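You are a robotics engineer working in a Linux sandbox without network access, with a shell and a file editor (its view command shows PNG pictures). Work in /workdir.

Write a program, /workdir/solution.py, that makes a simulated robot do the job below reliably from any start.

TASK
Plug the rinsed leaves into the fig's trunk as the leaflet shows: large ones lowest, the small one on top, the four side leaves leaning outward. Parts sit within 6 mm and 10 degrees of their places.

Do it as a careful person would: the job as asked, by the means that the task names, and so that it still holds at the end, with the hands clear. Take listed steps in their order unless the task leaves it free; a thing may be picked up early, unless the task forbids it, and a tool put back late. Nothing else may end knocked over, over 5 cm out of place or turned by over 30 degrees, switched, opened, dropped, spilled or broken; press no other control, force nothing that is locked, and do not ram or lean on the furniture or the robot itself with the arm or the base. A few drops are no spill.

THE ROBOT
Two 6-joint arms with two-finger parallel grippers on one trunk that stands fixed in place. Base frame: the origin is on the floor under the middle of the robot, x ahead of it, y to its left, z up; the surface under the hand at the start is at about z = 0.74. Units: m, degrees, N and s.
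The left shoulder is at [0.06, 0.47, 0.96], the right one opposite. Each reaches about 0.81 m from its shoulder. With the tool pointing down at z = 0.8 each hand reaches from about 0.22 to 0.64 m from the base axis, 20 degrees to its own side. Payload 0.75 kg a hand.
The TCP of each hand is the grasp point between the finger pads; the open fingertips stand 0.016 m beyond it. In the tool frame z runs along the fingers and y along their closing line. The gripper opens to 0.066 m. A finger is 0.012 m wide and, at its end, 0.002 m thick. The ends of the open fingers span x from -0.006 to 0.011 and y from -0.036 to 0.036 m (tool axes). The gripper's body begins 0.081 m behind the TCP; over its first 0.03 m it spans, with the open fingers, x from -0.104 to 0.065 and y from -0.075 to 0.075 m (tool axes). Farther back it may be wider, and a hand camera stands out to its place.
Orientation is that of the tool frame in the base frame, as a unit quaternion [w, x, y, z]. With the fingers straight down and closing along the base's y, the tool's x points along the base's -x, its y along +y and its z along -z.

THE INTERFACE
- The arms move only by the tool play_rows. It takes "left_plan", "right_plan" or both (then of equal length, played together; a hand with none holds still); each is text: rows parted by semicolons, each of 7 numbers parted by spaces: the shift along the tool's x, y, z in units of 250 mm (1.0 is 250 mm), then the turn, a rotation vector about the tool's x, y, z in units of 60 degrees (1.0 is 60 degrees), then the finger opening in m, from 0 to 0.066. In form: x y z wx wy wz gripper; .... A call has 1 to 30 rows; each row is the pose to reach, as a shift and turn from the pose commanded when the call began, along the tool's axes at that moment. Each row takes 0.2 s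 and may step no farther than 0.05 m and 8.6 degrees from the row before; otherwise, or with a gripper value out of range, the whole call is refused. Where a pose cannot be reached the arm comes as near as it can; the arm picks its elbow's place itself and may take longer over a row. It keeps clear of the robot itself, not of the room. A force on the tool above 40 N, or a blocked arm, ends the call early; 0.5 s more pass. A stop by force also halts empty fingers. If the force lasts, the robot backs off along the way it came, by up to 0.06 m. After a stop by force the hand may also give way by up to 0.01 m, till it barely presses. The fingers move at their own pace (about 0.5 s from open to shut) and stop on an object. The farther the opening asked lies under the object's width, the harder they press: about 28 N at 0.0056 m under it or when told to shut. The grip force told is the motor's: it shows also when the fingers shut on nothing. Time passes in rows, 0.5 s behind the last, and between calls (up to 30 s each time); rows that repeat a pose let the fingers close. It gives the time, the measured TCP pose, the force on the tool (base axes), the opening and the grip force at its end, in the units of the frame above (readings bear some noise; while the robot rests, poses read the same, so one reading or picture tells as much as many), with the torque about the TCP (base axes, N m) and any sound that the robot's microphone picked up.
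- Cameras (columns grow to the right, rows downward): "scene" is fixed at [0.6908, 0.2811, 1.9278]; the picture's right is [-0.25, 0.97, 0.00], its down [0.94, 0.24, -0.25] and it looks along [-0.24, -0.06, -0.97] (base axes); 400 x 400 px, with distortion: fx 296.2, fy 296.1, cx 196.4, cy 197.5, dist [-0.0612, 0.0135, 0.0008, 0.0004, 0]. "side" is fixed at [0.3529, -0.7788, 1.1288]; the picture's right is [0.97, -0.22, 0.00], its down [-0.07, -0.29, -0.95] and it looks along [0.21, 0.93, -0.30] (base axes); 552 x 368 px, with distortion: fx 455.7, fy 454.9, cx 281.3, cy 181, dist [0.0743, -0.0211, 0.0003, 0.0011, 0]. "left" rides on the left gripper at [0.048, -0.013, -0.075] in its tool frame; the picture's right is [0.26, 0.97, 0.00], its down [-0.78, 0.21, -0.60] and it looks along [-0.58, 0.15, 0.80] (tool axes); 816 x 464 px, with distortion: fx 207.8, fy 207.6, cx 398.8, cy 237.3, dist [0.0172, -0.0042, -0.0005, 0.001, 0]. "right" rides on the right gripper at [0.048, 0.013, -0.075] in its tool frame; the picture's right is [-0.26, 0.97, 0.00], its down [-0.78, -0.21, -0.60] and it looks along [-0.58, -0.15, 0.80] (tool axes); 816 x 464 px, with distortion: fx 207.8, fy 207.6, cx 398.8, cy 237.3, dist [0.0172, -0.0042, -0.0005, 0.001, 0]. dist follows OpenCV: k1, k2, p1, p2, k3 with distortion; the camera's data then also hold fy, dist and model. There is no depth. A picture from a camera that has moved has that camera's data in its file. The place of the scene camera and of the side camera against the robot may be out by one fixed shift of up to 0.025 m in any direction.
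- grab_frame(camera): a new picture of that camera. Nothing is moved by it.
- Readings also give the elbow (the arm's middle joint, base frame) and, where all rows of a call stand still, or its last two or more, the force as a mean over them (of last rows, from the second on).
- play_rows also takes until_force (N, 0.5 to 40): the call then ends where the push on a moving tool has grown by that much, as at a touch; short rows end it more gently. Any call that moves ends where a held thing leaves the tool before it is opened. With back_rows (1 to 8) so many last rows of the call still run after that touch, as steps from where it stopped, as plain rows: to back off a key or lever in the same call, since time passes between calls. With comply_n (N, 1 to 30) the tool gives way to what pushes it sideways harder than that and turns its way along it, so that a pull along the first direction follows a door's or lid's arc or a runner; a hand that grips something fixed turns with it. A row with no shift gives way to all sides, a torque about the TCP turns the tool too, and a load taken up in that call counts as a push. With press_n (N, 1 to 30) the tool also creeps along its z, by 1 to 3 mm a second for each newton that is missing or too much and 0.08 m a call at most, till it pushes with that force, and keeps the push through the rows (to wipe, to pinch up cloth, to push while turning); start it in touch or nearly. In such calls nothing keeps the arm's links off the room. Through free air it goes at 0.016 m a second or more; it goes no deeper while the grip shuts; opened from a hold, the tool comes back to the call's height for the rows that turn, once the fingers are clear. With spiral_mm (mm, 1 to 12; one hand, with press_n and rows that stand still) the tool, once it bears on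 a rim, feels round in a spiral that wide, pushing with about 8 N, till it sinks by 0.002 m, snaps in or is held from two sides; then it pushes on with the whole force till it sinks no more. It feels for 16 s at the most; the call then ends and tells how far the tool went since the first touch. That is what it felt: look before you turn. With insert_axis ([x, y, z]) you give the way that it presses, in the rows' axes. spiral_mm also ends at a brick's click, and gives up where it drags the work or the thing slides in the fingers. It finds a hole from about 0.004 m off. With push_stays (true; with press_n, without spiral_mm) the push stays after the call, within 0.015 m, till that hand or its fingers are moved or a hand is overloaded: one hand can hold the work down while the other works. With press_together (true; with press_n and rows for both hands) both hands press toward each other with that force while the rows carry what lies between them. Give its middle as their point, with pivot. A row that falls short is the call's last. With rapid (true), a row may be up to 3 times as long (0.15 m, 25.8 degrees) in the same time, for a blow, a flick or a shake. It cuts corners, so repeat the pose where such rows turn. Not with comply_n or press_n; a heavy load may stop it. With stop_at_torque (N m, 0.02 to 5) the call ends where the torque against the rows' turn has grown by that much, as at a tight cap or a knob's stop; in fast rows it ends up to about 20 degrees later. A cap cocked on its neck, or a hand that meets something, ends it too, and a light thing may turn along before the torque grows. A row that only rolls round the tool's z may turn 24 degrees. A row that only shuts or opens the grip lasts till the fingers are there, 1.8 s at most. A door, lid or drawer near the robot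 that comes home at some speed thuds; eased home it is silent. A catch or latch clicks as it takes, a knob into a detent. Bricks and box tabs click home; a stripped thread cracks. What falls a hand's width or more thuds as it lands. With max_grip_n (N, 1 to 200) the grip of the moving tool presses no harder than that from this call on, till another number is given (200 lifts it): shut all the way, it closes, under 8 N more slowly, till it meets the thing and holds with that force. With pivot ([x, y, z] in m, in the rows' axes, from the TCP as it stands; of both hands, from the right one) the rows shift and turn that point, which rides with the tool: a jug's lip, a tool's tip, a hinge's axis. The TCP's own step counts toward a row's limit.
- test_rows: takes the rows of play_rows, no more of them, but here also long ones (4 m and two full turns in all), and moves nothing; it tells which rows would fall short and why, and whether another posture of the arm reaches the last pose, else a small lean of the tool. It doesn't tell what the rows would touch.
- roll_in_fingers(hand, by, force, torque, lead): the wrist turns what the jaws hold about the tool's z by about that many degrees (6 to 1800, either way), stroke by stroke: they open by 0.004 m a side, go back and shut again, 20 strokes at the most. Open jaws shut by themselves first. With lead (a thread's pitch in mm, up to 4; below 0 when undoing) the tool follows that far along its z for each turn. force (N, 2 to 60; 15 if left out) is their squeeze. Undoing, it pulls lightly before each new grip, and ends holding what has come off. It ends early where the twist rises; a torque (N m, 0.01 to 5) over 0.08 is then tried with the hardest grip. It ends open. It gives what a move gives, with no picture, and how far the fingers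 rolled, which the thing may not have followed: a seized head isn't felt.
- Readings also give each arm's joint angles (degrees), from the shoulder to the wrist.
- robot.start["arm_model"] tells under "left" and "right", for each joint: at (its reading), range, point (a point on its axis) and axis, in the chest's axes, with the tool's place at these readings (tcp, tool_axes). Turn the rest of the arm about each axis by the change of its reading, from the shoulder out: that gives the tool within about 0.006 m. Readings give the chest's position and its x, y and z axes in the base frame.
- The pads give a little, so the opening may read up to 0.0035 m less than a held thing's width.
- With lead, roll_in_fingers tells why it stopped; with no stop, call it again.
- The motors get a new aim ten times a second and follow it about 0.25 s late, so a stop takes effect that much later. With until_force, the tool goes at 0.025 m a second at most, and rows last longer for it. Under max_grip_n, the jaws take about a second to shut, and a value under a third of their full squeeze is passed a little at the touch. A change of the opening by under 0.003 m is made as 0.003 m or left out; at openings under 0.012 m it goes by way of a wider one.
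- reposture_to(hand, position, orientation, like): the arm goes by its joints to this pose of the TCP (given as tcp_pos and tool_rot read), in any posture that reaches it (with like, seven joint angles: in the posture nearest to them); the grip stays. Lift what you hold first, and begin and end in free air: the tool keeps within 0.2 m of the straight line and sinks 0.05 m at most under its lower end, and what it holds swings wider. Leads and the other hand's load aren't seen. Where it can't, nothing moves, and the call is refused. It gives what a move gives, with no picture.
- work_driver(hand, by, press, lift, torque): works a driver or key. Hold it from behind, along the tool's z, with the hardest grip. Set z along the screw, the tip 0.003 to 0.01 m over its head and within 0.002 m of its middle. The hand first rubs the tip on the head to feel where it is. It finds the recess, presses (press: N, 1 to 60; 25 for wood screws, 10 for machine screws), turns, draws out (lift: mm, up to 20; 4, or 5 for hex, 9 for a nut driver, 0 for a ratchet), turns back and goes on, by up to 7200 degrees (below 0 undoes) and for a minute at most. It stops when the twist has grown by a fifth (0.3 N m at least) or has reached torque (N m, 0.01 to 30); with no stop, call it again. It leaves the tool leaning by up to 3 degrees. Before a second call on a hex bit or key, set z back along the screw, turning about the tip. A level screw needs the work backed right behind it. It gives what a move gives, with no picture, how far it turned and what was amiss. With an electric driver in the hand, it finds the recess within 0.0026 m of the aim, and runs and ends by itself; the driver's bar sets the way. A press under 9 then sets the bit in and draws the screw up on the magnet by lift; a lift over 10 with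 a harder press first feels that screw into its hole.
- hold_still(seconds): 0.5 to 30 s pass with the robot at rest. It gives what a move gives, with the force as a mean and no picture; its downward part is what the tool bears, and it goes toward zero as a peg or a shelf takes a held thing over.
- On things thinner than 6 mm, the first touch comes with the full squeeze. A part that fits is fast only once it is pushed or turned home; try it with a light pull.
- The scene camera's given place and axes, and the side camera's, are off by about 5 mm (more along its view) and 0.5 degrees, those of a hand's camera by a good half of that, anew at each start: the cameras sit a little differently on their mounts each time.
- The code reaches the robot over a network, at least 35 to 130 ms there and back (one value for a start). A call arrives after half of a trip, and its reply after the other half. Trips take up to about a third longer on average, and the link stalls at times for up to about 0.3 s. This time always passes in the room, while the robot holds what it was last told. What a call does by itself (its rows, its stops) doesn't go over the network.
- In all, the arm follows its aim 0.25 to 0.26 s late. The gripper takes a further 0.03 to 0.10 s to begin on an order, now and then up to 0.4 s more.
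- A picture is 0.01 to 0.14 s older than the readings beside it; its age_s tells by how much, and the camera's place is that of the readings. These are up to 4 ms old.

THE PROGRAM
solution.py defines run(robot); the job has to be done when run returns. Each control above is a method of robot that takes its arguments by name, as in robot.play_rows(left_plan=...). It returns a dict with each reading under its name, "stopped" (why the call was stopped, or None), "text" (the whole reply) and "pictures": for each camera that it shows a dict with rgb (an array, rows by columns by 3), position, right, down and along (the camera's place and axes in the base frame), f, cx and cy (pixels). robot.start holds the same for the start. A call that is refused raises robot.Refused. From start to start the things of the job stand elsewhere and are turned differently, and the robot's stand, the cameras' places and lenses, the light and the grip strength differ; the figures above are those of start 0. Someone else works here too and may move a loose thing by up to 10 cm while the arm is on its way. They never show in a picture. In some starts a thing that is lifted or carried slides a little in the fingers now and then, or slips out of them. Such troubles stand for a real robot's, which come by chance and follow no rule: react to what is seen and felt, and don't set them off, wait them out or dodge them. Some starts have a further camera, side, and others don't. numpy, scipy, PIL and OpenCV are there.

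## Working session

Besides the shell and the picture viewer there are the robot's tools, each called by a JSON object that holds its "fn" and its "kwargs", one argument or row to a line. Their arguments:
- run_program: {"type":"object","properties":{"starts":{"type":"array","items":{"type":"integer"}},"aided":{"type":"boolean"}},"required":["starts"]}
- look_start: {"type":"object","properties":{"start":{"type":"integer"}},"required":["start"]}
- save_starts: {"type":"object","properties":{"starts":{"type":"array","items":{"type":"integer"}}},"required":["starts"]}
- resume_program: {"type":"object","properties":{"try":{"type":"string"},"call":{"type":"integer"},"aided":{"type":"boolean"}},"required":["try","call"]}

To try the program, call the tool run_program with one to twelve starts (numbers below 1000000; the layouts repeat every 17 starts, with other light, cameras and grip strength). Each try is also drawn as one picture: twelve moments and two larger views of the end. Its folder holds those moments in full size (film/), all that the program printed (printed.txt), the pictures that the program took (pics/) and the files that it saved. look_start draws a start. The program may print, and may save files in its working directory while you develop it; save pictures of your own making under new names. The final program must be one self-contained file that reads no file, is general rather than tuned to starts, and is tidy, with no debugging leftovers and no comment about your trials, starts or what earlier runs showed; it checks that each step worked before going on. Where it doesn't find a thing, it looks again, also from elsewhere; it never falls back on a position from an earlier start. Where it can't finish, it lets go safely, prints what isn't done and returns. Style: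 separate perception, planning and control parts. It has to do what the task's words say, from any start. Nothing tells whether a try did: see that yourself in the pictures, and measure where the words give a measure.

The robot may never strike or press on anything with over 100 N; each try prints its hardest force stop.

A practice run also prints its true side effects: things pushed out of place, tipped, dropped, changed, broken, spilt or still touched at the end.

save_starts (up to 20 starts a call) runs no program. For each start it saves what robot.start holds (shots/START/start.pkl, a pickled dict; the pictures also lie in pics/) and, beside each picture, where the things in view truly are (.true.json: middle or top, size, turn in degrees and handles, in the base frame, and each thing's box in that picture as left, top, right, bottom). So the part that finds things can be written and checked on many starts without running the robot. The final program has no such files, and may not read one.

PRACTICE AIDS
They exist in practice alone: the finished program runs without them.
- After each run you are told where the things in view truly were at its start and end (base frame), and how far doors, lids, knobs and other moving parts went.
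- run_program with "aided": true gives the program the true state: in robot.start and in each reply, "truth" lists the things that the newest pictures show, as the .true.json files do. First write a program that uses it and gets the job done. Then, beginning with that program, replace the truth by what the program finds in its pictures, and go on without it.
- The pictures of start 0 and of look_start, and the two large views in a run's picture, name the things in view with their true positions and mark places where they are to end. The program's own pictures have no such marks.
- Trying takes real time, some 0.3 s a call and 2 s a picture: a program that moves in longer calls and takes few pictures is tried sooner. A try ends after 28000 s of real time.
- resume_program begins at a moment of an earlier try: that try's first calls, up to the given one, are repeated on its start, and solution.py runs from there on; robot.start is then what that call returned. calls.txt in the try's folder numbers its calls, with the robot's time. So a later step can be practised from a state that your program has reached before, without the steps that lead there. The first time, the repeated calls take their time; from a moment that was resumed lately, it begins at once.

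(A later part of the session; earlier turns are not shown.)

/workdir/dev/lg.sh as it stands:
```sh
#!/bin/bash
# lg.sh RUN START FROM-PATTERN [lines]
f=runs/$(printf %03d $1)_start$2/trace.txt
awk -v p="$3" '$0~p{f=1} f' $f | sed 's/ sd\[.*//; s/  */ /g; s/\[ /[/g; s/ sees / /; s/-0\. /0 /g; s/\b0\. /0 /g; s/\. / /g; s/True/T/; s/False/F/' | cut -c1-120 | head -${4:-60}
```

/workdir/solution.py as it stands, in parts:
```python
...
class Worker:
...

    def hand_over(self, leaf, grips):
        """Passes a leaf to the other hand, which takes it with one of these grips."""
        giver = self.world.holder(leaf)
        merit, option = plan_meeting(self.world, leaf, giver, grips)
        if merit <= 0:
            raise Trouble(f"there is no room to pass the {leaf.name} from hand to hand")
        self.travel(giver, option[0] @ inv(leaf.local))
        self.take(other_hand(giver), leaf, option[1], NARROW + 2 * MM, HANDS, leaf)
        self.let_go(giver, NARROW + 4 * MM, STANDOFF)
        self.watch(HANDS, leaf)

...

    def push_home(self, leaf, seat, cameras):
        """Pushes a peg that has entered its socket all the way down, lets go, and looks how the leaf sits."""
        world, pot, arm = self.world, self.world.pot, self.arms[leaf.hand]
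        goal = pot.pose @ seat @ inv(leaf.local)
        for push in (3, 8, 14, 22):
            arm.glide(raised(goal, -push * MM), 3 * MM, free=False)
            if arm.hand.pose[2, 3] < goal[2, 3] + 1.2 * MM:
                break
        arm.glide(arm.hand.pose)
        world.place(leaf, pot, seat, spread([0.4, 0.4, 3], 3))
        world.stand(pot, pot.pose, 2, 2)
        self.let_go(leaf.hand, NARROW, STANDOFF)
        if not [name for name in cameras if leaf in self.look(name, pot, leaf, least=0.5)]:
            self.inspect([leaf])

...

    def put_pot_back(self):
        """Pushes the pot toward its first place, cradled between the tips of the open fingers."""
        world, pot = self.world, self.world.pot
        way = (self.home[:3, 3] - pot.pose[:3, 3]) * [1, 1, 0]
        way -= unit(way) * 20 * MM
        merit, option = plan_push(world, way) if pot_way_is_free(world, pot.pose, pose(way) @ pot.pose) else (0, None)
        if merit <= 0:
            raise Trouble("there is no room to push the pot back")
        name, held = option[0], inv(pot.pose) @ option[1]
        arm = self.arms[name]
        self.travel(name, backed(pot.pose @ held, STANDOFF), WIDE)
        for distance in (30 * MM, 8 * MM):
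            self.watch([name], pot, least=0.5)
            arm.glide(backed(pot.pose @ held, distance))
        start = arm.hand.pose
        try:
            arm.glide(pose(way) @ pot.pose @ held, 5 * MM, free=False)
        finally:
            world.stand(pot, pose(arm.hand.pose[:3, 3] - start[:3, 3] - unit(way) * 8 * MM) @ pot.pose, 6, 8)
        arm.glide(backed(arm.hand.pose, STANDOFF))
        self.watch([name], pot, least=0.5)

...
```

{"fn": "run_program", "kwargs": {
  "starts": [17,18,19,20,21,22,23,24,25,26,27,28]
}}

```text
start 17: the program ran to its end; ended at 1039 s after 699 calls; force stops 0; side effects: none; picture: runs/024_start17/film.png
truly, at the start (base frame, m): potted fig trunk middle [0.593, -0.051, 0.829], turned -85.0 degrees; medium fig leaf middle [0.523, 0.287, 0.8], turned 10.0 degrees; small fig leaf middle [0.518, 0.18, 0.801], turned 10.0 degrees; large fig leaf middle [0.579, 0.084, 0.795], turned 10.0 degrees; large fig leaf middle [0.521, -0.213, 0.795], turned 1.0 degrees; medium fig leaf middle [0.501, -0.318, 0.8], turned 1.0 degrees; drying block middle [0.463, -0.266, 0.751], turned -89.0 degrees; drying block middle [0.504, 0.177, 0.751], turned -80.0 degrees
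truly, at the end (base frame, m): potted fig trunk middle [0.551, -0.044, 0.829], turned -110.0 degrees; medium fig leaf middle [0.49, -0.021, 0.923], turned 160.0 degrees; small fig leaf middle [0.538, -0.039, 0.957], turned 160.0 degrees; large fig leaf middle [0.579, 0.038, 0.891], turned 70.0 degrees; large fig leaf middle [0.523, -0.125, 0.891], turned -110.0 degrees; medium fig leaf middle [0.612, -0.068, 0.923], turned -20.0 degrees; drying block middle [0.463, -0.266, 0.751], turned -89.0 degrees; drying block middle [0.502, 0.179, 0.751], turned -81.0 degrees
#285 undone [] back True END calls 699 pics 285 t 1038.4 real 1239 cpu 115

start 18: the program ran to its end; ended at 737 s after 475 calls; force stops 0; side effects: none; picture: runs/024_start18/film.png
truly, at the start (base frame, m): potted fig trunk middle [0.585, -0.07, 0.829], turned -76.0 degrees; medium fig leaf middle [0.498, 0.267, 0.8], turned 18.0 degrees; small fig leaf middle [0.508, 0.16, 0.801], turned 18.0 degrees; large fig leaf middle [0.582, 0.073, 0.795], turned 18.0 degrees; large fig leaf middle [0.479, -0.225, 0.795], turned 20.0 degrees; medium fig leaf middle [0.494, -0.331, 0.8], turned 20.0 degrees; drying block middle [0.494, 0.156, 0.751], turned -72.0 degrees; drying block middle [0.442, -0.294, 0.751], turned -70.0 degrees
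truly, at the end (base frame, m): potted fig trunk middle [0.579, -0.048, 0.829], turned -61.0 degrees; medium fig leaf middle [0.636, -0.014, 0.923], turned 29.0 degrees; small fig leaf middle [0.591, -0.039, 0.957], turned 29.0 degrees; large fig leaf middle [0.537, 0.028, 0.891], turned 119.0 degrees; large fig leaf middle [0.621, -0.123, 0.891], turned -61.0 degrees; medium fig leaf middle [0.523, -0.081, 0.923], turned -151.0 degrees; drying block middle [0.442, -0.294, 0.751], turned -70.0 degrees; drying block middle [0.494, 0.158, 0.751], turned -72.0 degrees
#215 undone [] back True END calls 475 pics 215 t 737.2 real 928 cpu 100

start 19: the program ran to its end; ended at 722 s after 487 calls; force stops 0; side effects: none; picture: runs/024_start19/film.png
truly, at the start (base frame, m): potted fig trunk middle [0.595, -0.037, 0.829], turned -77.0 degrees; medium fig leaf middle [0.443, 0.304, 0.8], turned 9.0 degrees; small fig leaf middle [0.437, 0.197, 0.801], turned 9.0 degrees; large fig leaf middle [0.498, 0.1, 0.795], turned 9.0 degrees; large fig leaf middle [0.482, -0.195, 0.795], turned 19.0 degrees; medium fig leaf middle [0.496, -0.301, 0.8], turned 19.0 degrees; drying block middle [0.423, 0.195, 0.751], turned -81.0 degrees; drying block middle [0.444, -0.264, 0.751], turned -71.0 degrees
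truly, at the end (base frame, m): potted fig trunk middle [0.574, -0.031, 0.829], turned -49.0 degrees; medium fig leaf middle [0.622, 0.014, 0.923], turned 41.0 degrees; small fig leaf middle [0.584, -0.021, 0.957], turned 41.0 degrees; large fig leaf middle [0.516, 0.033, 0.891], turned 131.0 degrees; large fig leaf middle [0.629, -0.097, 0.891], turned -49.0 degrees; medium fig leaf middle [0.526, -0.076, 0.923], turned -139.0 degrees; drying block middle [0.443, -0.264, 0.751], turned -71.0 degrees; drying block middle [0.423, 0.195, 0.751], turned -81.0 degrees
#216 undone [] back True END calls 487 pics 216 t 722.3 real 900 cpu 93

start 20: the program ran to its end; ended at 803 s after 534 calls; force stops 0; side effects: none; picture: runs/024_start20/film.png
truly, at the start (base frame, m): potted fig trunk middle [0.611, -0.035, 0.829], turned -116.0 degrees; medium fig leaf middle [0.594, 0.34, 0.8], turned -31.0 degrees; small fig leaf middle [0.52, 0.262, 0.801], turned -31.0 degrees; large fig leaf middle [0.503, 0.15, 0.795], turned -31.0 degrees; large fig leaf middle [0.571, -0.225, 0.795], turned 24.0 degrees; medium fig leaf middle [0.596, -0.329, 0.8], turned 24.0 degrees; drying block middle [0.508, 0.27, 0.751], turned -121.0 degrees; drying block middle [0.54, -0.297, 0.751], turned -66.0 degrees
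truly, at the end (base frame, m): potted fig trunk middle [0.583, -0.033, 0.829], turned -131.0 degrees; medium fig leaf middle [0.532, 0.008, 0.923], turned 139.0 degrees; small fig leaf middle [0.572, -0.024, 0.957], turned 139.0 degrees; large fig leaf middle [0.638, 0.033, 0.891], turned 49.0 degrees; large fig leaf middle [0.527, -0.099, 0.891], turned -131.0 degrees; medium fig leaf middle [0.634, -0.075, 0.923], turned -41.0 degrees; drying block middle [0.507, 0.27, 0.751], turned -121.0 degrees; drying block middle [0.539, -0.296, 0.751], turned -66.0 degrees
#243 undone [] back True END calls 534 pics 243 t 802.8 real 1007 cpu 99

start 21: the program ran to its end; ended at 828 s after 552 calls; force stops 0; side effects: none; picture: runs/024_start21/film.png
truly, at the start (base frame, m): potted fig trunk middle [0.605, -0.067, 0.829], turned -124.0 degrees; medium fig leaf middle [0.534, 0.294, 0.8], turned -10.0 degrees; small fig leaf middle [0.494, 0.194, 0.801], turned -10.0 degrees; large fig leaf middle [0.52, 0.083, 0.795], turned -10.0 degrees; large fig leaf middle [0.564, -0.269, 0.795], turned -28.0 degrees; medium fig leaf middle [0.496, -0.352, 0.8], turned -28.0 degrees; drying block middle [0.488, -0.288, 0.751], turned -118.0 degrees; drying block middle [0.48, 0.196, 0.751], turned -100.0 degrees
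truly, at the end (base frame, m): potted fig trunk middle [0.584, -0.049, 0.829], turned -123.0 degrees; medium fig leaf middle [0.528, -0.015, 0.923], turned 147.0 degrees; small fig leaf middle [0.571, -0.042, 0.957], turned 147.0 degrees; large fig leaf middle [0.629, 0.024, 0.891], turned 57.0 degrees; large fig leaf middle [0.536, -0.121, 0.891], turned -123.0 degrees; medium fig leaf middle [0.638, -0.086, 0.923], turned -33.0 degrees; drying block middle [0.478, 0.198, 0.751], turned -100.0 degrees; drying block middle [0.485, -0.291, 0.751], turned -118.0 degrees
#239 undone [] back True END calls 552 pics 239 t 827.7 real 1025 cpu 108

start 22: the program ran to its end; ended at 808 s after 534 calls; force stops 0; side effects: none; picture: runs/024_start22/film.png
truly, at the start (base frame, m): potted fig trunk middle [0.622, -0.096, 0.829], turned -90.0 degrees; medium fig leaf middle [0.449, 0.302, 0.8], turned 16.0 degrees; small fig leaf middle [0.456, 0.195, 0.801], turned 16.0 degrees; large fig leaf middle [0.527, 0.106, 0.795], turned 16.0 degrees; large fig leaf middle [0.495, -0.252, 0.795], turned -1.0 degrees; medium fig leaf middle [0.472, -0.357, 0.8], turned -1.0 degrees; drying block middle [0.442, 0.191, 0.751], turned -74.0 degrees; drying block middle [0.436, -0.304, 0.751], turned -91.0 degrees
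truly, at the end (base frame, m): potted fig trunk middle [0.597, -0.087, 0.829], turned -103.0 degrees; medium fig leaf middle [0.532, -0.074, 0.923], turned 167.0 degrees; small fig leaf middle [0.582, -0.086, 0.957], turned 167.0 degrees; large fig leaf middle [0.615, -0.003, 0.891], turned 77.0 degrees; large fig leaf middle [0.575, -0.171, 0.891], turned -103.0 degrees; medium fig leaf middle [0.661, -0.1, 0.923], turned -13.0 degrees; drying block middle [0.44, 0.193, 0.751], turned -74.0 degrees; drying block middle [0.436, -0.304, 0.751], turned -91.0 degrees
#237 undone [] back True END calls 534 pics 237 t 807.9 real 1023 cpu 110

start 23: the program ran to its end; ended at 701 s after 458 calls; force stops 0; side effects: none; picture: runs/024_start23/film.png
truly, at the start (base frame, m): potted fig trunk middle [0.582, -0.028, 0.829], turned -66.0 degrees; medium fig leaf middle [0.513, 0.351, 0.8], turned 18.0 degrees; small fig leaf middle [0.524, 0.244, 0.801], turned 18.0 degrees; large fig leaf middle [0.598, 0.158, 0.795], turned 18.0 degrees; large fig leaf middle [0.546, -0.189, 0.795], turned -27.0 degrees; medium fig leaf middle [0.479, -0.273, 0.8], turned -27.0 degrees; drying block middle [0.47, -0.209, 0.751], turned -117.0 degrees; drying block middle [0.51, 0.24, 0.751], turned -72.0 degrees
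truly, at the end (base frame, m): potted fig trunk middle [0.552, -0.038, 0.829], turned -41.0 degrees; medium fig leaf middle [0.594, 0.013, 0.923], turned 49.0 degrees; small fig leaf middle [0.562, -0.026, 0.957], turned 49.0 degrees; large fig leaf middle [0.489, 0.021, 0.891], turned 139.0 degrees; large fig leaf middle [0.617, -0.095, 0.891], turned -41.0 degrees; medium fig leaf middle [0.51, -0.088, 0.923], turned -131.0 degrees; drying block middle [0.47, -0.209, 0.751], turned -117.0 degrees; drying block middle [0.512, 0.241, 0.751], turned -72.0 degrees
#213 undone [] back True END calls 458 pics 213 t 700.7 real 884 cpu 91

start 24: the program ran to its end; ended at 982 s after 656 calls; force stops 0; side effects: none; picture: runs/024_start24/film.png
truly, at the start (base frame, m): potted fig trunk middle [0.606, -0.098, 0.829], turned -114.0 degrees; medium fig leaf middle [0.52, 0.344, 0.8], turned 21.0 degrees; small fig leaf middle [0.536, 0.238, 0.801], turned 21.0 degrees; large fig leaf middle [0.615, 0.156, 0.795], turned 21.0 degrees; large fig leaf middle [0.58, -0.29, 0.795], turned -31.0 degrees; medium fig leaf middle [0.509, -0.37, 0.8], turned -31.0 degrees; drying block middle [0.503, -0.305, 0.751], turned -121.0 degrees
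truly, at the end (base frame, m): potted fig trunk middle [0.585, -0.094, 0.829], turned -131.0 degrees; medium fig leaf middle [0.534, -0.053, 0.923], turned 139.0 degrees; small fig leaf middle [0.574, -0.085, 0.957], turned 139.0 degrees; large fig leaf middle [0.641, -0.028, 0.891], turned 49.0 degrees; large fig leaf middle [0.528, -0.159, 0.891], turned -131.0 degrees; medium fig leaf middle [0.636, -0.136, 0.923], turned -41.0 degrees; drying block middle [0.503, -0.306, 0.751], turned -121.0 degrees; drying block middle [0.52, 0.236, 0.751], turned -69.0 degrees
#185 Trying again: the left hand missed the medium leaf of the short block.
#276 undone [] back True END calls 656 pics 276 t 981.7 real 1185 cpu 109

start 25: the program ran to its end; ended at 831 s after 608 calls; force stops 0; side effects: none; picture: runs/024_start25/film.png
truly, at the start (base frame, m): potted fig trunk middle [0.62, -0.049, 0.829], turned -123.0 degrees; medium fig leaf middle [0.431, 0.319, 0.8], turned 5.0 degrees; small fig leaf middle [0.417, 0.212, 0.801], turned 5.0 degrees; large fig leaf middle [0.471, 0.112, 0.795], turned 5.0 degrees; large fig leaf middle [0.545, -0.227, 0.795], turned -26.0 degrees; medium fig leaf middle [0.48, -0.312, 0.8], turned -26.0 degrees; drying block middle [0.403, 0.211, 0.751], turned -85.0 degrees; drying block middle [0.47, -0.248, 0.751], turned -116.0 degrees
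truly, at the end (base frame, m): potted fig trunk middle [0.552, 0.013, 0.829], turned -101.0 degrees; medium fig leaf middle [0.488, 0.025, 0.923], turned 169.0 degrees; small fig leaf middle [0.538, 0.016, 0.957], turned 169.0 degrees; large fig leaf middle [0.568, 0.098, 0.891], turned 79.0 degrees; large fig leaf middle [0.534, -0.071, 0.891], turned -101.0 degrees; medium fig leaf middle [0.617, 0.002, 0.923], turned -11.0 degrees; drying block middle [0.403, 0.211, 0.751], turned -85.0 degrees; drying block middle [0.47, -0.249, 0.751], turned -116.0 degrees
#235 Trying again: there is no room to push the pot back.
#236 Trying again: there is no room to push the pot back.
#237 Trying again: there is no room to push the pot back.
#238 Trying again: there is no room to push the pot back.
#239 Trying again: there is no room to push the pot back.
#240 Trying again: there is no room to push the pot back.
#241 Trying again: there is no room to push the pot back.
#242 Trying again: there is no room to push the pot back.
#243 Trying again: there is no room to push the pot back.
#244 Trying again: there is no room to push the pot back.
#245 Trying again: there is no room to push the pot back.
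#246 Trying again: there is no room to push the pot back.
#247 Trying again: there is no room to push the pot back.
#248 Trying again: there is no room to push the pot back.
#249 Trying again: there is no room to push the pot back.
#249 undone [] back False END calls 608 pics 249 t 830.9 real 1044 cpu 103

start 26: the program ran to its end; ended at 924 s after 559 calls; force stops 0; side effects: none; picture: runs/024_start26/film.png
truly, at the start (base frame, m): potted fig trunk middle [0.604, -0.066, 0.829], turned -108.0 degrees; medium fig leaf middle [0.517, 0.358, 0.8], turned 31.0 degrees; small fig leaf middle [0.551, 0.256, 0.801], turned 31.0 degrees; large fig leaf middle [0.643, 0.188, 0.795], turned 31.0 degrees; large fig leaf middle [0.588, -0.317, 0.795], turned 36.0 degrees; medium fig leaf middle [0.632, -0.414, 0.8], turned 36.0 degrees
truly, at the end (base frame, m): potted fig trunk middle [0.577, -0.039, 0.829], turned -111.0 degrees; medium fig leaf middle [0.515, -0.018, 0.923], turned 159.0 degrees; small fig leaf middle [0.563, -0.034, 0.957], turned 159.0 degrees; large fig leaf middle [0.606, 0.042, 0.891], turned 69.0 degrees; large fig leaf middle [0.546, -0.12, 0.891], turned -111.0 degrees; medium fig leaf middle [0.639, -0.061, 0.923], turned -21.0 degrees; drying block middle [0.538, 0.249, 0.751], turned -59.0 degrees
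#236 undone [] back True END calls 559 pics 236 t 924.1 real 1089 cpu 110

start 27: the program ran to its end; ended at 894 s after 611 calls; force stops 0; side effects: none; picture: runs/024_start27/film.png
truly, at the start (base frame, m): potted fig trunk middle [0.602, -0.083, 0.829], turned -124.0 degrees; medium fig leaf middle [0.493, 0.327, 0.8], turned -14.0 degrees; small fig leaf middle [0.446, 0.23, 0.801], turned -14.0 degrees; large fig leaf middle [0.464, 0.118, 0.795], turned -14.0 degrees; large fig leaf middle [0.538, -0.266, 0.795], turned 7.0 degrees; medium fig leaf middle [0.53, -0.373, 0.8], turned 7.0 degrees; drying block middle [0.432, 0.234, 0.751], turned -104.0 degrees; drying block middle [0.486, -0.325, 0.751], turned -83.0 degrees
truly, at the end (base frame, m): potted fig trunk middle [0.59, -0.088, 0.829], turned -123.0 degrees; medium fig leaf middle [0.535, -0.052, 0.923], turned 147.0 degrees; small fig leaf middle [0.578, -0.08, 0.957], turned 147.0 degrees; large fig leaf middle [0.637, -0.015, 0.891], turned 57.0 degrees; large fig leaf middle [0.543, -0.16, 0.891], turned -123.0 degrees; medium fig leaf middle [0.644, -0.125, 0.923], turned -33.0 degrees; drying block middle [0.432, 0.234, 0.751], turned -104.0 degrees; drying block middle [0.486, -0.326, 0.751], turned -83.0 degrees
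#263 undone [] back True END calls 611 pics 263 t 893.9 real 1078 cpu 111

start 28: the program ran to its end; ended at 808 s after 551 calls; force stops 0; side effects: none; picture: runs/024_start28/film.png
truly, at the start (base frame, m): potted fig trunk middle [0.583, -0.018, 0.829], turned -104.0 degrees; medium fig leaf middle [0.486, 0.242, 0.8], turned -27.0 degrees; small fig leaf middle [0.418, 0.159, 0.801], turned -27.0 degrees; large fig leaf middle [0.411, 0.045, 0.795], turned -27.0 degrees; large fig leaf middle [0.499, -0.191, 0.795], turned -11.0 degrees; medium fig leaf middle [0.458, -0.29, 0.8], turned -11.0 degrees; drying block middle [0.405, 0.165, 0.751], turned -117.0 degrees; drying block middle [0.432, -0.231, 0.751], turned -101.0 degrees
truly, at the end (base frame, m): potted fig trunk middle [0.57, -0.023, 0.829], turned -125.0 degrees; medium fig leaf middle [0.515, 0.014, 0.923], turned 145.0 degrees; small fig leaf middle [0.557, -0.015, 0.957], turned 145.0 degrees; large fig leaf middle [0.618, 0.049, 0.891], turned 55.0 degrees; large fig leaf middle [0.518, -0.092, 0.891], turned -125.0 degrees; medium fig leaf middle [0.623, -0.061, 0.923], turned -35.0 degrees; drying block middle [0.405, 0.165, 0.751], turned -116.0 degrees; drying block middle [0.431, -0.232, 0.751], turned -101.0 degrees
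#242 undone [] back True END calls 551 pics 242 t 808.1 real 1003 cpu 106
```

View /workdir/runs/024_start25/film.png

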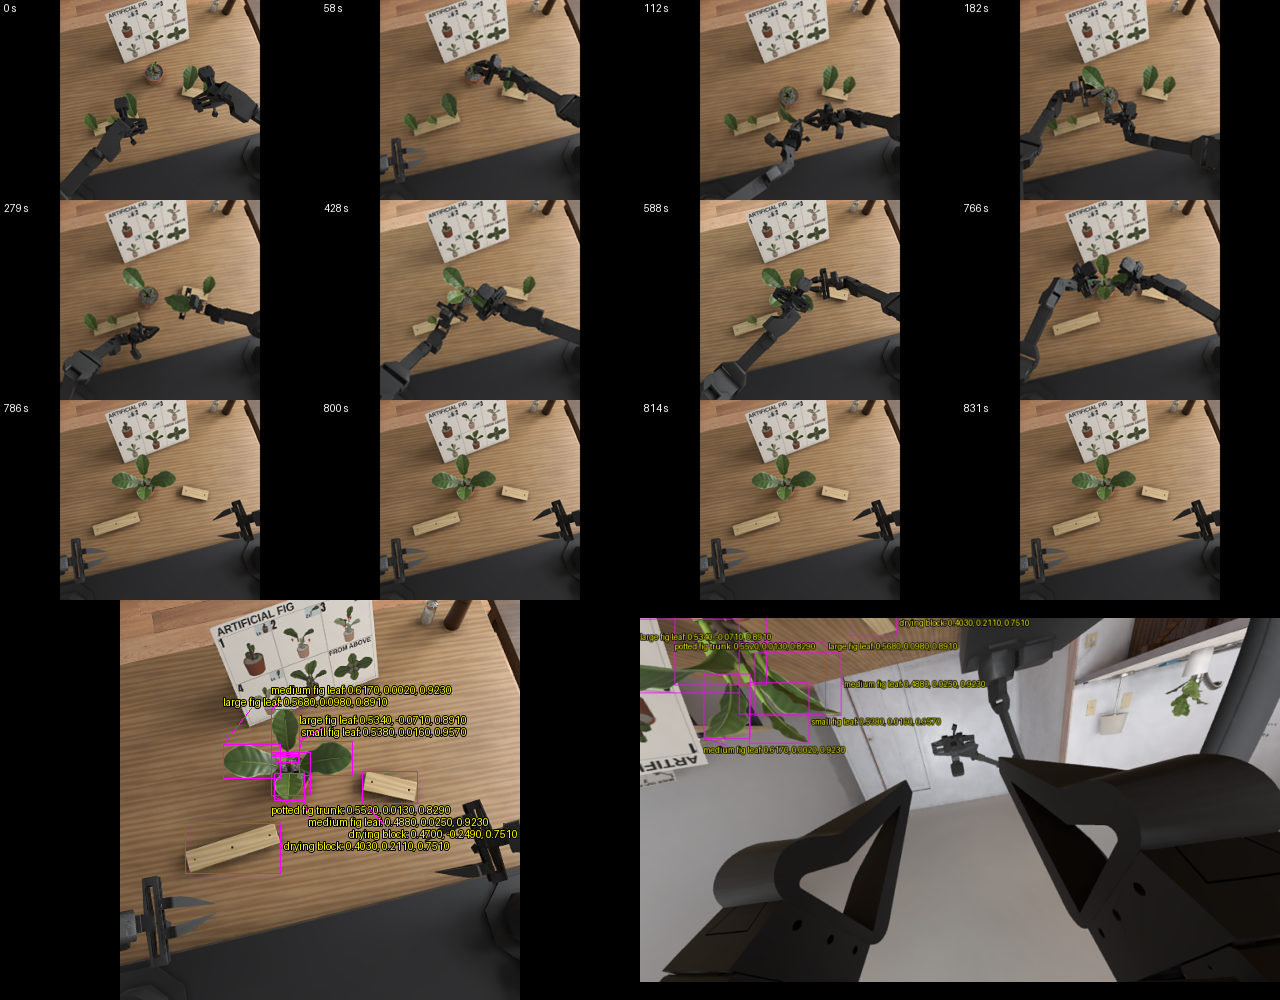

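```bash
cd /workdir; cp solution.py tmp/sol_024.py; for s in 17 18 19 20 21 22 23 24 25 26 27 28; do echo "== $s"; f=runs/024_start$s/trace.txt; grep -c . $f; grep -E '^\[' $f | sed -E 's/\[c[0-9]+ t([0-9]+) r[0-9]+ cpu[0-9]+\] /\1:/; s/ leaf of the (l|s)[a-z]* block/-\1/; s/survey/sv/; s/hand_over/ho/; s/ (large|medium|small)-[ls]//; s/push_home/ph/; s/line_up/lu/; s/put_pot_back/ppb/' | tr -d ' ' | tr '\n' ' ' | cut -c1-900; echo; done
```

```text
== 17
988
0:set_up 18:sv 18:plant 18:shift_pot 80:draw 110:ho 144:ho 171:lu 194:enter 204:ph 215:sv 215:plant 215:shift_pot 215:draw 238:ho 280:ho 318:lu 333:enter 350:ph 361:sv 361:plant 361:shift_pot 361:draw 379:ho 410:ho 439:lu 461:enter 468:ph 478:sv 478:plant 478:shift_pot 478:draw 503:ho 559:ho 597:lu 623:enter 759:ph 781:sv 781:plant 832:ph 850:sv 850:plant 850:shift_pot 850:draw 868:ho 912:ho 937:lu 957:enter 977:ph 988:sv 996:ppb 1021:sv 1035:inspect 1035:leave 1035:recover 

== 18
747
0:set_up 17:sv 17:plant 17:shift_pot 74:draw 93:ho 139:ho 166:lu 180:enter 187:ph 197:sv 197:plant 197:shift_pot 197:draw 218:ho 254:ho 292:lu 312:enter 317:ph 327:sv 327:plant 327:shift_pot 327:draw 346:ho 382:ho 415:lu 442:enter 453:ph 463:sv 463:plant 463:shift_pot 463:draw 483:ho 521:ho 562:lu 586:enter 598:ph 608:sv 608:plant 608:shift_pot 608:draw 633:lu 652:enter 659:ph 669:sv 669:ppb 714:sv 733:inspect 733:leave 733:recover 

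== 19
759
0:set_up 17:sv 17:plant 17:shift_pot 73:draw 92:ho 135:ho 172:lu 196:enter 207:ph 217:sv 217:plant 217:shift_pot 217:draw 244:ho 268:ho 307:lu 327:enter 333:ph 344:sv 344:plant 344:shift_pot 344:draw 370:ho 397:ho 422:lu 442:enter 456:ph 466:sv 466:plant 466:shift_pot 466:draw 486:ho 518:ho 562:lu 578:enter 584:ph 595:sv 604:plant 604:shift_pot 604:draw 624:lu 638:enter 650:ph 662:sv 662:ppb 695:sv 719:inspect 719:leave 719:recover 

== 20
855
0:set_up 16:sv 16:plant 16:shift_pot 77:draw 94:ho 129:ho 163:lu 177:enter 184:ph 194:sv 194:plant 194:shift_pot 194:draw 212:ho 242:ho 271:lu 290:enter 296:ph 306:sv 306:plant 306:shift_pot 306:draw 328:ho 378:ho 425:lu 452:enter 458:ph 468:sv 468:plant 468:shift_pot 468:draw 490:ho 516:ho 549:lu 563:enter 568:ph 578:sv 578:plant 578:shift_pot 578:draw 598:ho 635:ho 668:lu 695:enter 736:ph 749:sv 749:ppb 778:sv 799:inspect 799:leave 799:recover 

== 21
855
0:set_up 17:sv 17:plant 17:shift_pot 71:draw 89:ho 117:ho 153:lu 171:enter 186:ph 197:sv 197:plant 197:shift_pot 197:draw 220:ho 253:ho 286:lu 302:enter 307:ph 317:sv 317:plant 317:shift_pot 317:draw 339:ho 377:ho 417:lu 433:enter 445:ph 455:sv 455:plant 455:shift_pot 455:draw 482:ho 531:ho 559:lu 582:enter 602:ph 615:sv 615:plant 615:shift_pot 615:draw 643:ho 672:ho 700:lu 727:enter 751:ph 762:sv 769:ppb 810:sv 824:inspect 824:leave 824:recover 

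== 22
846
0:set_up 16:sv 16:plant 16:shift_pot 79:draw 110:ho 138:ho 175:lu 194:enter 200:ph 211:sv 211:plant 211:shift_pot 211:draw 229:ho 255:ho 294:lu 312:enter 325:ph 335:sv 335:plant 335:shift_pot 335:draw 356:ho 387:ho 415:lu 433:enter 438:ph 448:sv 448:plant 448:shift_pot 448:draw 476:ho 525:ho 572:lu 589:enter 602:ph 612:sv 612:plant 612:shift_pot 612:draw 629:ho 670:ho 704:lu 726:enter 733:ph 748:sv 756:ppb 789:sv 804:inspect 804:leave 804:recover 

== 23
742
0:set_up 17:sv 17:plant 17:shift_pot 78:draw 93:ho 122:ho 149:lu 172:enter 184:ph 194:sv 194:plant 194:shift_pot 194:draw 213:ho 244:ho 278:lu 302:enter 308:ph 319:sv 329:plant 329:shift_pot 329:draw 351:ho 387:ho 411:lu 432:enter 439:ph 450:sv 450:plant 450:shift_pot 450:draw 473:ho 505:ho 541:lu 561:enter 569:ph 587:sv 587:plant 587:shift_pot 587:draw 613:lu 634:enter 642:ph 654:sv 654:ppb 678:sv 697:inspect 697:leave 697:recover 

== 24
993
0:set_up 17:sv 17:plant 17:shift_pot 72:draw 94:ho 127:ho 156:lu 172:enter 209:ph 219:sv 219:plant 219:shift_pot 282:draw 303:ho 348:ho 386:lu 406:enter 440:ph 456:sv 456:plant 456:shift_pot 456:draw 476:ho 507:ho 544:lu 565:enter 572:ph 582:sv 582:plant 582:shift_pot 582:draw 605:ho 643:recover 657:sv 657:plant 657:shift_pot 657:ho 695:ho 728:lu 747:enter 762:ph 773:sv 773:plant 773:shift_pot 773:draw 797:ho 828:ho 859:lu 884:enter 915:ph 928:sv 928:ppb 962:sv 978:inspect 978:leave 978:recover 

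== 25
1059
0:set_up 17:sv 17:plant 17:shift_pot 71:draw 94:ho 127:ho 155:lu 172:enter 186:ph 196:sv 196:plant 196:shift_pot 196:draw 211:ho 238:ho 273:lu 292:enter 311:ph 321:sv 321:plant 321:shift_pot 321:draw 339:ho 369:ho 411:lu 430:enter 439:ph 449:sv 449:plant 449:shift_pot 449:draw 471:ho 500:ho 543:lu 565:enter 575:ph 587:sv 587:plant 587:shift_pot 642:draw 657:ho 689:ho 725:lu 748:enter 757:ph 768:sv 768:ppb 768:recover 779:sv 779:ppb 779:recover 782:sv 782:ppb 782:recover 786:sv 786:ppb 786:recover 790:sv 790:ppb 790:recover 793:sv 793:ppb 793:recover 796:sv 796:ppb 796:recover 800:sv 800:ppb 800:recover 803:sv 803:ppb 803:recover 807:sv 807:ppb 807:recover 810:sv 810:ppb 810:recover 814:sv 814:ppb 814:recover 817:sv 817:ppb 817:recover 821:sv 821:ppb 821:recover 824:sv 824:ppb 824:recover 828:leave 828:recover 

== 26
843
0:set_up 18:sv 18:plant 18:shift_pot 76:draw 101:ho 139:ho 173:lu 193:enter 201:ph 219:sv 219:plant 219:shift_pot 276:draw 297:ho 321:ho 357:lu 378:enter 387:ph 398:sv 398:plant 398:shift_pot 398:draw 420:ho 461:ho 505:lu 527:enter 534:ph 544:sv 544:plant 544:shift_pot 544:draw 564:ho 619:ho 665:lu 693:enter 708:ph 719:sv 719:plant 719:shift_pot 719:draw 744:ho 773:ho 814:lu 836:enter 862:ph 872:sv 872:ppb 905:sv 920:inspect 920:leave 920:recover 

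== 27
963
0:set_up 16:sv 16:plant 16:shift_pot 67:draw 83:ho 110:ho 143:lu 162:enter 174:ph 183:sv 183:plant 183:shift_pot 234:draw 253:ho 279:ho 314:lu 335:enter 340:ph 350:sv 350:plant 350:shift_pot 350:draw 369:ho 399:ho 426:lu 447:enter 455:ph 465:sv 465:plant 465:shift_pot 465:draw 485:ho 518:ho 542:lu 556:enter 630:ph 642:sv 642:plant 642:shift_pot 642:draw 659:ho 698:ho 736:lu 762:enter 778:ph 788:sv 788:ppb 823:sv 847:inspect 847:sv 847:inspect 847:sv 847:plant 868:ph 885:sv 890:inspect 890:leave 890:recover 

== 28
864
0:set_up 16:sv 16:plant 16:shift_pot 69:draw 85:ho 117:ho 148:lu 167:enter 183:ph 194:sv 194:plant 194:shift_pot 238:draw 264:ho 288:ho 314:lu 334:enter 351:ph 361:sv 361:plant 361:shift_pot 361:draw 379:ho 413:ho 441:lu 461:enter 466:ph 477:sv 492:plant 492:shift_pot 492:draw 512:ho 548:ho 585:lu 606:enter 611:ph 620:sv 620:plant 620:shift_pot 620:draw 644:ho 685:ho 715:lu 739:enter 747:ph 757:sv 765:ppb 793:sv 805:inspect 805:leave 805:recover 
```

```bash
cd /workdir; dev/lg.sh 24 17 't623 .*enter' 175
```

```text
[c398 t623 r748 cpu77] enter medium leaf of the short block
 #181 r pot: T n226 s0.97 m0 [0.4 -0.1 -0.1 -0.2 -0.1 0.2]
 #181 r medium leaf: T n97 s0.88 m0 [0 0 0 0 0.1 -0.2]
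 #182 l pot: T n183 s0.79 m0 [0.3 0.1 -1.6 -0.2 -0.4 -0.3]
 #182 l medium leaf: T n103 s0.89 m1 [0.4 -0.5 -0.4 -0.3 -0.1 0 ]
 in seat [-2.1 1.1 28.1 -0.3 0 -0.3] tip [-2.1 1 10.1] pot tilt 0.1
 settle [-2 1.6 5.7 0.8] x2 [-0.6 0.9 -0.5 1.8]
 #183 r pot: T n236 s0.98 m0 [-0.1 0.1 0 0 0 0.1]
 #183 r medium leaf: T n99 s0.90 m0 [0 0 0.1 0 0 -0.1]
 #184 l pot: T n178 s0.77 m0 [0.1 -0.1 0 0 0 0 ]
 #184 l medium leaf: T n99 s0.93 m1 [0.2 -0.1 -0.1 -0.2 0 0.1]
 in seat [-0.4 1.1 22.8 -1 -1.5 -0.6] tip [0 0.7 4.8] pot tilt 0.1
 #185 r pot: T n239 s0.97 m0 [-0.2 0 0.1 0 0 0.1]
 #185 r medium leaf: T n91 s0.87 m1 [-0.1 0.1 -0.2 -0.9 -0.3 0.9]
 #186 l pot: T n179 s0.77 m0 [-0.1 -0.2 0.2 0 0 -0.1]
 #186 l medium leaf: T n101 s0.88 m1 [0.2 -0.3 -0.3 0.1 0.3 -0.1]
 in seat [1.5 -0.9 16.6 -2.8 0.2 -0.4] tip [1.4 -1.7 -1.3] pot tilt 0.1
 #187 r pot: T n232 s0.98 m0 [0.1 0.1 -0.2 0 0 0 ]
 #187 r medium leaf: T n105 s0.87 m1 [-0.1 0.1 0.3 0 0 0.1]
 #188 l pot: T n179 s0.79 m0 [-0.1 -0.1 0.1 0 0.1 0 ]
 #188 l medium leaf: T n101 s0.88 m0 [0.2 -0.1 0 0 0.1 -0.1]
 in seat [2 -0.3 21.2 -2.4 0 -0.4] tip [2 -1.1 3.3] pot tilt 0.2
 settle [2.3 -1.3 0.2 2.7] x8 [2.4 -2.9 1 1.9]
 #189 r pot: T n232 s0.95 m0 [0.1 -0.1 -0.1 -0.1 -0.1 -0.1]
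 #189 r medium leaf: T n104 s0.83 m0 [0 0.1 0 0 -0.1 0.1]
 #190 l pot: T n175 s0.80 m0 [-0.2 -0.1 0.1 0 0.1 0 ]
 #190 l medium leaf: T n97 s0.97 m0 [0.2 -0.2 0 0 0 -0.2]
 in seat [2 -0.5 23.6 0.3 0.8 -1.5] tip [1.7 -0.4 5.6] pot tilt 0.2
 settle [1.9 -2.5 1 1.9] x8 [0.6 -1.9 1.2 1.6]
 #191 r pot: T n230 s0.97 m0 [0 -0.4 0.1 -0.1 0 -0.2]
 #191 r medium leaf: T n102 s0.87 m0 [0 0 0.1 0 -0.1 0.1]
 #192 l pot: T n169 s0.81 m0 [0.3 0.1 0.1 0.1 0 0 ]
 #192 l medium leaf: T n100 s0.93 m0 [0.2 -0.2 -0.1 0 0.1 -0.1]
 in seat [0.1 -0.1 24.9 1 0.7 -0.9] tip [-0.1 0.3 6.9] pot tilt 0.2
 settle [0.3 -1.7 2.3 1.5] x8 [0.7 -2.1 1.2 2 ]
 #193 r pot: T n236 s0.98 m0 [0 -0.1 0.2 0.1 0.1 -0.3]
 #193 r medium leaf: T n104 s0.86 m0 [-0.1 0 0.1 -0.2 -0.5 0.1]
 #194 l pot: T n168 s0.85 m0 [0.3 -0.4 0 0 0 -0.1]
 #194 l medium leaf: T n102 s0.93 m1 [0 -0.2 -0.3 0.4 0.3 -0.2]
 in seat [3 -2.4 19 0.5 3 -1.1] tip [2 -2.2 1.1] pot tilt 0.1
 #195 r pot: T n229 s0.96 m3 [-0.2 0.3 -0.3 0 -0.1 -0.4]
 #195 r medium leaf: T n102 s0.87 m0 [0 0.1 0 0 0 0.1]
 #196 l pot: T n170 s0.81 m1 [-0.3 0.2 0.3 0.1 0.1 -0.2]
 #196 l medium leaf: T n93 s0.91 m0 [0.2 0 -0.1 0 0.1 -0.1]
 in seat [0.7 0 23.4 1.1 2.4 -0.5] tip [0 0.3 5.4] pot tilt 0.1
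 settle [2 -2.8 0.6 2.9] x8 [0.3 -1 1.2 2 ]
 #197 r pot: T n234 s0.97 m2 [0.6 -0.6 0.4 -0.1 -0.2 -0.3]
 #197 r medium leaf: T n104 s0.87 m0 [0 0.1 0 0 0 0 ]
 #198 l pot: T n166 s0.82 m2 [0.1 -0.4 -0.1 0.1 0 -0.2]
 #198 l medium leaf: T n99 s0.92 m1 [0.3 -0.1 -0.2 0 0.1 -0.1]
 in seat [-1.8 1.7 24.9 1.1 1.5 0.4] tip [-2.3 2.1 6.9] pot tilt 0.1
 settle [-0.1 -0.3 2.1 2 ] x4 [0.6 -1.2 0.3 2 ]
 #199 r pot: T n236 s0.98 m0 [-0.1 -0.2 -0.3 0 0 -0.2]
 #199 r medium leaf: T n105 s0.88 m0 [0 0.1 0 0 0 0 ]
 #200 l pot: T n167 s0.86 m1 [0.1 -0.2 0.1 0 0 -0.2]
 #200 l medium leaf: T n99 s0.92 m0 [0.2 -0.2 -0.1 0 0.1 -0.1]
 in seat [-1.4 1.7 24.4 1.3 1.5 0.7] tip [-1.9 2.1 6.4] pot tilt 0.1
 settle [0.3 -0.5 1.7 2.2] x6 [0.8 -1.2 0.6 1.9]
 #201 r pot: T n224 s0.96 m1 [0.1 0.1 0.2 0 0 -0.5]
 #201 r medium leaf: T n106 s0.90 m0 [0 0 0.1 -0.1 -0.2 0.2]
 #202 l pot: T n166 s0.83 m1 [-0.2 -0.5 0 0 0 -0.1]
 #202 l medium leaf: T n89 s0.92 m1 [0.2 -0.1 -0.1 0.2 0.3 -0.2]
 in seat [2.7 -0.3 18.7 0.6 2.6 0.6] tip [1.9 -0.1 0.7] pot tilt 0.1
 #203 r pot: T n236 s0.99 m0 [0.2 0.2 -0.2 0.1 -0.1 0 ]
 #203 r medium leaf: T n105 s0.87 m0 [-0.1 0 0 0 -0.1 0.1]
 #204 l pot: T n168 s0.86 m0 [0.1 0 0.1 0 0 -0.1]
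 #204 l medium leaf: T n102 s0.94 m0 [0.2 -0.1 -0.1 0 0.1 -0.2]
 in seat [0.6 2.6 24.1 1.6 1.7 0.8] tip [0.1 3.1 6.1] pot tilt 0.1
 settle [2.7 0.1 1.3 2.5] x3 [0.7 -1.4 0.3 2 ]
 #205 r pot: T n235 s0.99 m0 [-0.1 -0.2 0.1 -0.1 0 -0.2]
 #205 r medium leaf: T n102 s0.80 m0 [0 0.1 -0.1 0 0 0.1]
 #206 l pot: T n164 s0.83 m0 [-0.1 0.3 0.2 0 0 0 ]
 #206 l medium leaf: T n95 s0.94 m0 [0.1 -0.2 -0.2 0 0 -0.1]
 in seat [-1.1 1 24 2 0.9 0.2] tip [-1.4 1.6 6 ] pot tilt 0.1
 settle [0.2 -1.1 1.2 2.1] x1 [0.3 -1.5 -0.2 2 ]
 #207 r pot: T n238 s0.98 m1 [-0.4 -0.3 -0.1 -0.1 0 -0.1]
 #207 r medium leaf: T n107 s0.82 m0 [0 0 0.1 0 0 0 ]
 #208 l pot: T n162 s0.80 m0 [-0.1 -0.1 0.1 0 0.1 0 ]
 #208 l medium leaf: T n95 s0.96 m0 [0.1 -0.1 -0.1 0.1 0 -0.1]
 in seat [-1.1 0.9 23.9 2.1 0.8 0.3] tip [-1.4 1.5 5.9] pot tilt 0.1
 #209 r pot: T n227 s0.98 m0 [0.1 -0.2 0.1 -0.1 0 -0.2]
 #209 r medium leaf: T n97 s0.86 m0 [0 0 0 -0.1 -0.5 -0.2]
 #210 l pot: T n160 s0.79 m0 [-0.2 -0.1 0.1 0 0 0.1]
 #210 l medium leaf: T n94 s0.95 m0 [0 -0.2 0 0 0 -0.2]
 in seat [1.5 -1 18.4 0.5 2.7 -0.6] tip [0.6 -0.8 0.4] pot tilt 0.1
 #211 r pot: T n236 s0.95 m5 [-0.1 0 -0.1 0 -0.1 -0.5]
 #211 r medium leaf: T n101 s0.83 m0 [0 0.1 0 -0.1 -0.1 -0.1]
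 #212 l pot: T n163 s0.83 m1 [-0.3 0 0.2 0 0 -0.1]
 #212 l medium leaf: T n101 s0.89 m1 [0.2 -0.2 -0.2 0.1 0.1 -0.1]
 in seat [-1.3 1.7 23.3 1.1 2 0.1] tip [-1.9 2.1 5.3] pot tilt 0.2
 settle [0.5 -0.2 0.5 2.5] x2 [0.1 -0.5 -1.5 1.2]
 #213 r pot: T n238 s0.97 m2 [0.3 0.1 0.1 0 -0.1 -0.3]
 #213 r medium leaf: T n105 s0.86 m0 [0 0.1 0.1 -0.1 0 0 ]
 #214 l pot: T n163 s0.85 m0 [0 0 0.1 0.1 0 0 ]
 #214 l medium leaf: T n99 s0.95 m1 [0.4 -0.2 -0.2 0 0.2 -0.1]
 in seat [-1.5 1.6 22.2 0.8 0.2 1.1] tip [-1.5 1.8 4.2] pot tilt 0.2
 #215 r pot: T n235 s0.99 m1 [-0.5 -0.2 0.2 0 0.1 -0.4]
 #215 r medium leaf: T n99 s0.89 m0 [-0.1 0 -0.1 -0.1 -0.3 0 ]
 #216 l pot: T n157 s0.86 m0 [0.3 -0.3 0.1 0 0 0.1]
 #216 l medium leaf: T n92 s0.90 m1 [0.2 -0.2 -0.2 0.3 0.3 0 ]
 in seat [1.2 -0.2 16.8 -0.1 1.9 0.9] tip [0.6 -0.3 -1.2] pot tilt 0.2
 #217 r pot: T n240 s0.97 m1 [0.4 0.3 -0.2 0 -0.1 0 ]
 #217 r medium leaf: T n105 s0.88 m0 [-0.1 0.1 0.2 -0.1 0 0 ]
 #218 l pot: T n156 s0.84 m0 [0.1 -0.2 0.1 0 0 0.1]
 #218 l medium leaf: T n99 s0.96 m1 [0.2 -0.2 -0.2 0 0.1 0 ]
 in seat [-1.6 3.1 22.9 0.7 1 1.2] tip [-1.9 3.3 4.9] pot tilt 0.2
 settle [0.5 1.7 0.3 1.9] x8 [-2 2.7 -0.6 2.1]
 #219 r pot: T n234 s0.99 m0 [0.2 0.1 -0.1 0 -0.1 -0.2]
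 #219 r medium leaf: T n105 s0.86 m0 [-0.1 0.1 0.1 -0.1 0 -0.1]
 #220 l pot: T n156 s0.85 m0 [0.1 -0.2 0 0 0 0 ]
 #220 l medium leaf: T n101 s0.88 m1 [0.3 -0.3 -0.1 0 0.1 -0.1]
 in seat [-3.6 3.5 23 -0.2 -2.2 0.8] tip [-3 3.5 5 ] pot tilt 0.3
 settle [-2.3 3.3 0.7 2.1] x8 [-1.2 2.3 -2.4 2.4]
 #221 r pot: T n243 s0.97 m0 [0.3 0 0.2 0 0 -0.1]
 #221 r medium leaf: T n105 s0.81 m0 [0 0 0.1 0 -0.1 0.1]
 #222 l pot: T n157 s0.82 m0 [0 -0.2 0.1 0 0 0.1]
 #222 l medium leaf: T n98 s0.88 m0 [0.2 -0.1 -0.1 0 0.1 0 ]
 in seat [-3.1 2.9 20.9 -1.9 -1 0.3] tip [-2.8 2.3 2.9] pot tilt 0.3
 settle [-1.5 3 0.2 2.3] x2 [-0.4 1.3 -1 2.2]
 #223 r pot: T n237 s0.97 m0 [-0.2 0 0.1 0 0 -0.2]
 #223 r medium leaf: T n94 s0.86 m0 [-0.1 0 -0.1 -0.3 -0.2 0.4]
 #224 l pot: T n156 s0.85 m0 [0 0.2 0.1 0.1 0.1 0.1]
 #224 l medium leaf: T n96 s0.87 m1 [0.2 -0.2 -0.2 0.5 0.4 0 ]
 in seat [0.5 0.2 16 -2.1 -0.2 0.5] tip [0.6 -0.5 -2 ] pot tilt 0.2
[c521 t759 r954 cpu90] push_home medium leaf of the short block
 glide r [4.9 -2.4 17.8 3 ] F [-2 -5 19.]
 glide r [4.6 -2.4 19.1 3.8] F [2 -8 22.]
 glide r [5.3 -2.2 23 3.9] F [-6 -11 26.]
 glide r [5.7 -2.3 30 5 ] F [-5 -10 29.]
 glide r [0 -0.1 0 0.7] F [-3 -2 5.]
 [c526 t774 r970 cpu90] let_go right
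 grip r 0.016 -> 0.016
 glide r [-1.6 0.3 -5.1 0.2] F [-5 -2 2.]
 glide r [-1.1 -0.3 -3.5 0.3] F [-8 -2 2.]
 #225 r pot: T n300 s0.88 m7 [-0.2 -3.3 -0.1 -0.3 -0.2 -5.6]
 #225 r medium leaf: T n94 s0.67 m16 [0.9 0.6 9.2 -1.7 4.6 1.5]
 #226 l pot: T n171 s0.71 m5 [-2 -1.5 0.7 0.3 0.1 -1 ]
 #226 l medium leaf: T n92 s0.82 m2 [0.1 0.1 -0.5 2.1 2.8 -0.5]
[c531 t781 r977 cpu91] survey 
 #227 s pot: T n268 s0.74 m1 [-0.1 -0.8 -0.3 0 -0.1 -0.2]
 #227 s long block: T n98 s0.85 m0 [0 0 0.1 0.1 0 0 ]
 #227 s short block: T n58 s1.00 m0 [-0.1 -0.1 0.1 -0.1 0 -0.1]
[c532 t781 r978 cpu91] plant medium leaf of the short block
 [c532 t781 r978 cpu91] take right medium leaf of the short block pot
 [c532 t781 r978 cpu91] travel right
 #228 r pot: T n312 s0.89 m1 [-0.4 -0.5 -0.1 -0.2 0.1 -0.2]
 glide r [-7.8 8.9 -4.4 2 ] F [11 4 -5.]
 settle [-7.8 8.9 -4.4 2 ] x3 [-0.2 0.3 1.1 1.4]
 #229 r pot: T n288 s0.95 m0 [-0.7 -0.4 -0.1 0 0.1 0 ]
 glide r [-7.2 6.8 -3.9 2 ] F [7 2 -4.]
 settle [-7.2 6.8 -3.9 2 ] x2 [-0.6 0.8 0.1 1.1]
 #230 r pot: T n270 s0.93 m0 [-0.3 -0.2 0.3 -0.1 0 0 ]
 glide r [-5.7 5.6 -2 0.9] F [10 4 -4.]
 settle [-5.7 5.6 -2 0.9] x8 [-2.2 3.3 0 1 ]
 #231 r pot: T n229 s0.97 m0 [-0.4 -0.1 0.2 0 0 -0.1]
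 settle [-3.2 3.9 0.8 1.1] x8 [-1.3 1.8 -0.2 0.3]
 #232 r pot: T n242 s0.96 m0 [0.2 -0.1 0.1 0 0 -0.1]
 settle [-1.4 2.2 0.9 0.4] x2 [-0.2 1 -0.3 0.2]
 #233 r pot: T n247 s0.96 m0 [-0.1 0.1 -0.2 0 0 0.1]
 settle [-0.5 1.5 0.9 0.2] x4 [0.6 -0.3 -0.1 1.2]
 grip r 0 -> 0.0066
[c570 t832 r1014 cpu92] push_home medium leaf of the short block
 glide r [1.5 0.6 11.2 1.1] F [6 2 5.]
 glide r [1.5 0.5 16 1.7] F [0 -3 13.]
 glide r [3.1 1.2 21.7 2.5] F [-9 -7 18.]
 glide r [4.1 1.7 28.7 3.6] F [-4 -5 22.]
 glide r [-0.1 -0.1 0.1 0.1] F [4 1 -0.]
 [c575 t844 r1027 cpu92] let_go right
 grip r 0.016 -> 0.016
 glide r [0.1 -1.3 -1.1 0.4] F [-7 -3 2.]
 glide r [1 -1 0.1 0.3] F [-9 -2 2.]
 #234 r pot: T n294 s0.96 m9 [-1.2 -0.3 -1 0.2 -0.4 5.7]
 #234 r medium leaf: T n83 s0.77 m0 [0.2 0.1 0.4 -0.2 1.4 0.1]
[c579 t850 r1031 cpu93] survey 
 #235 s pot: T n275 s0.70 m3 [-2 -0.3 -0.2 0 -0.3 -0.2]
```

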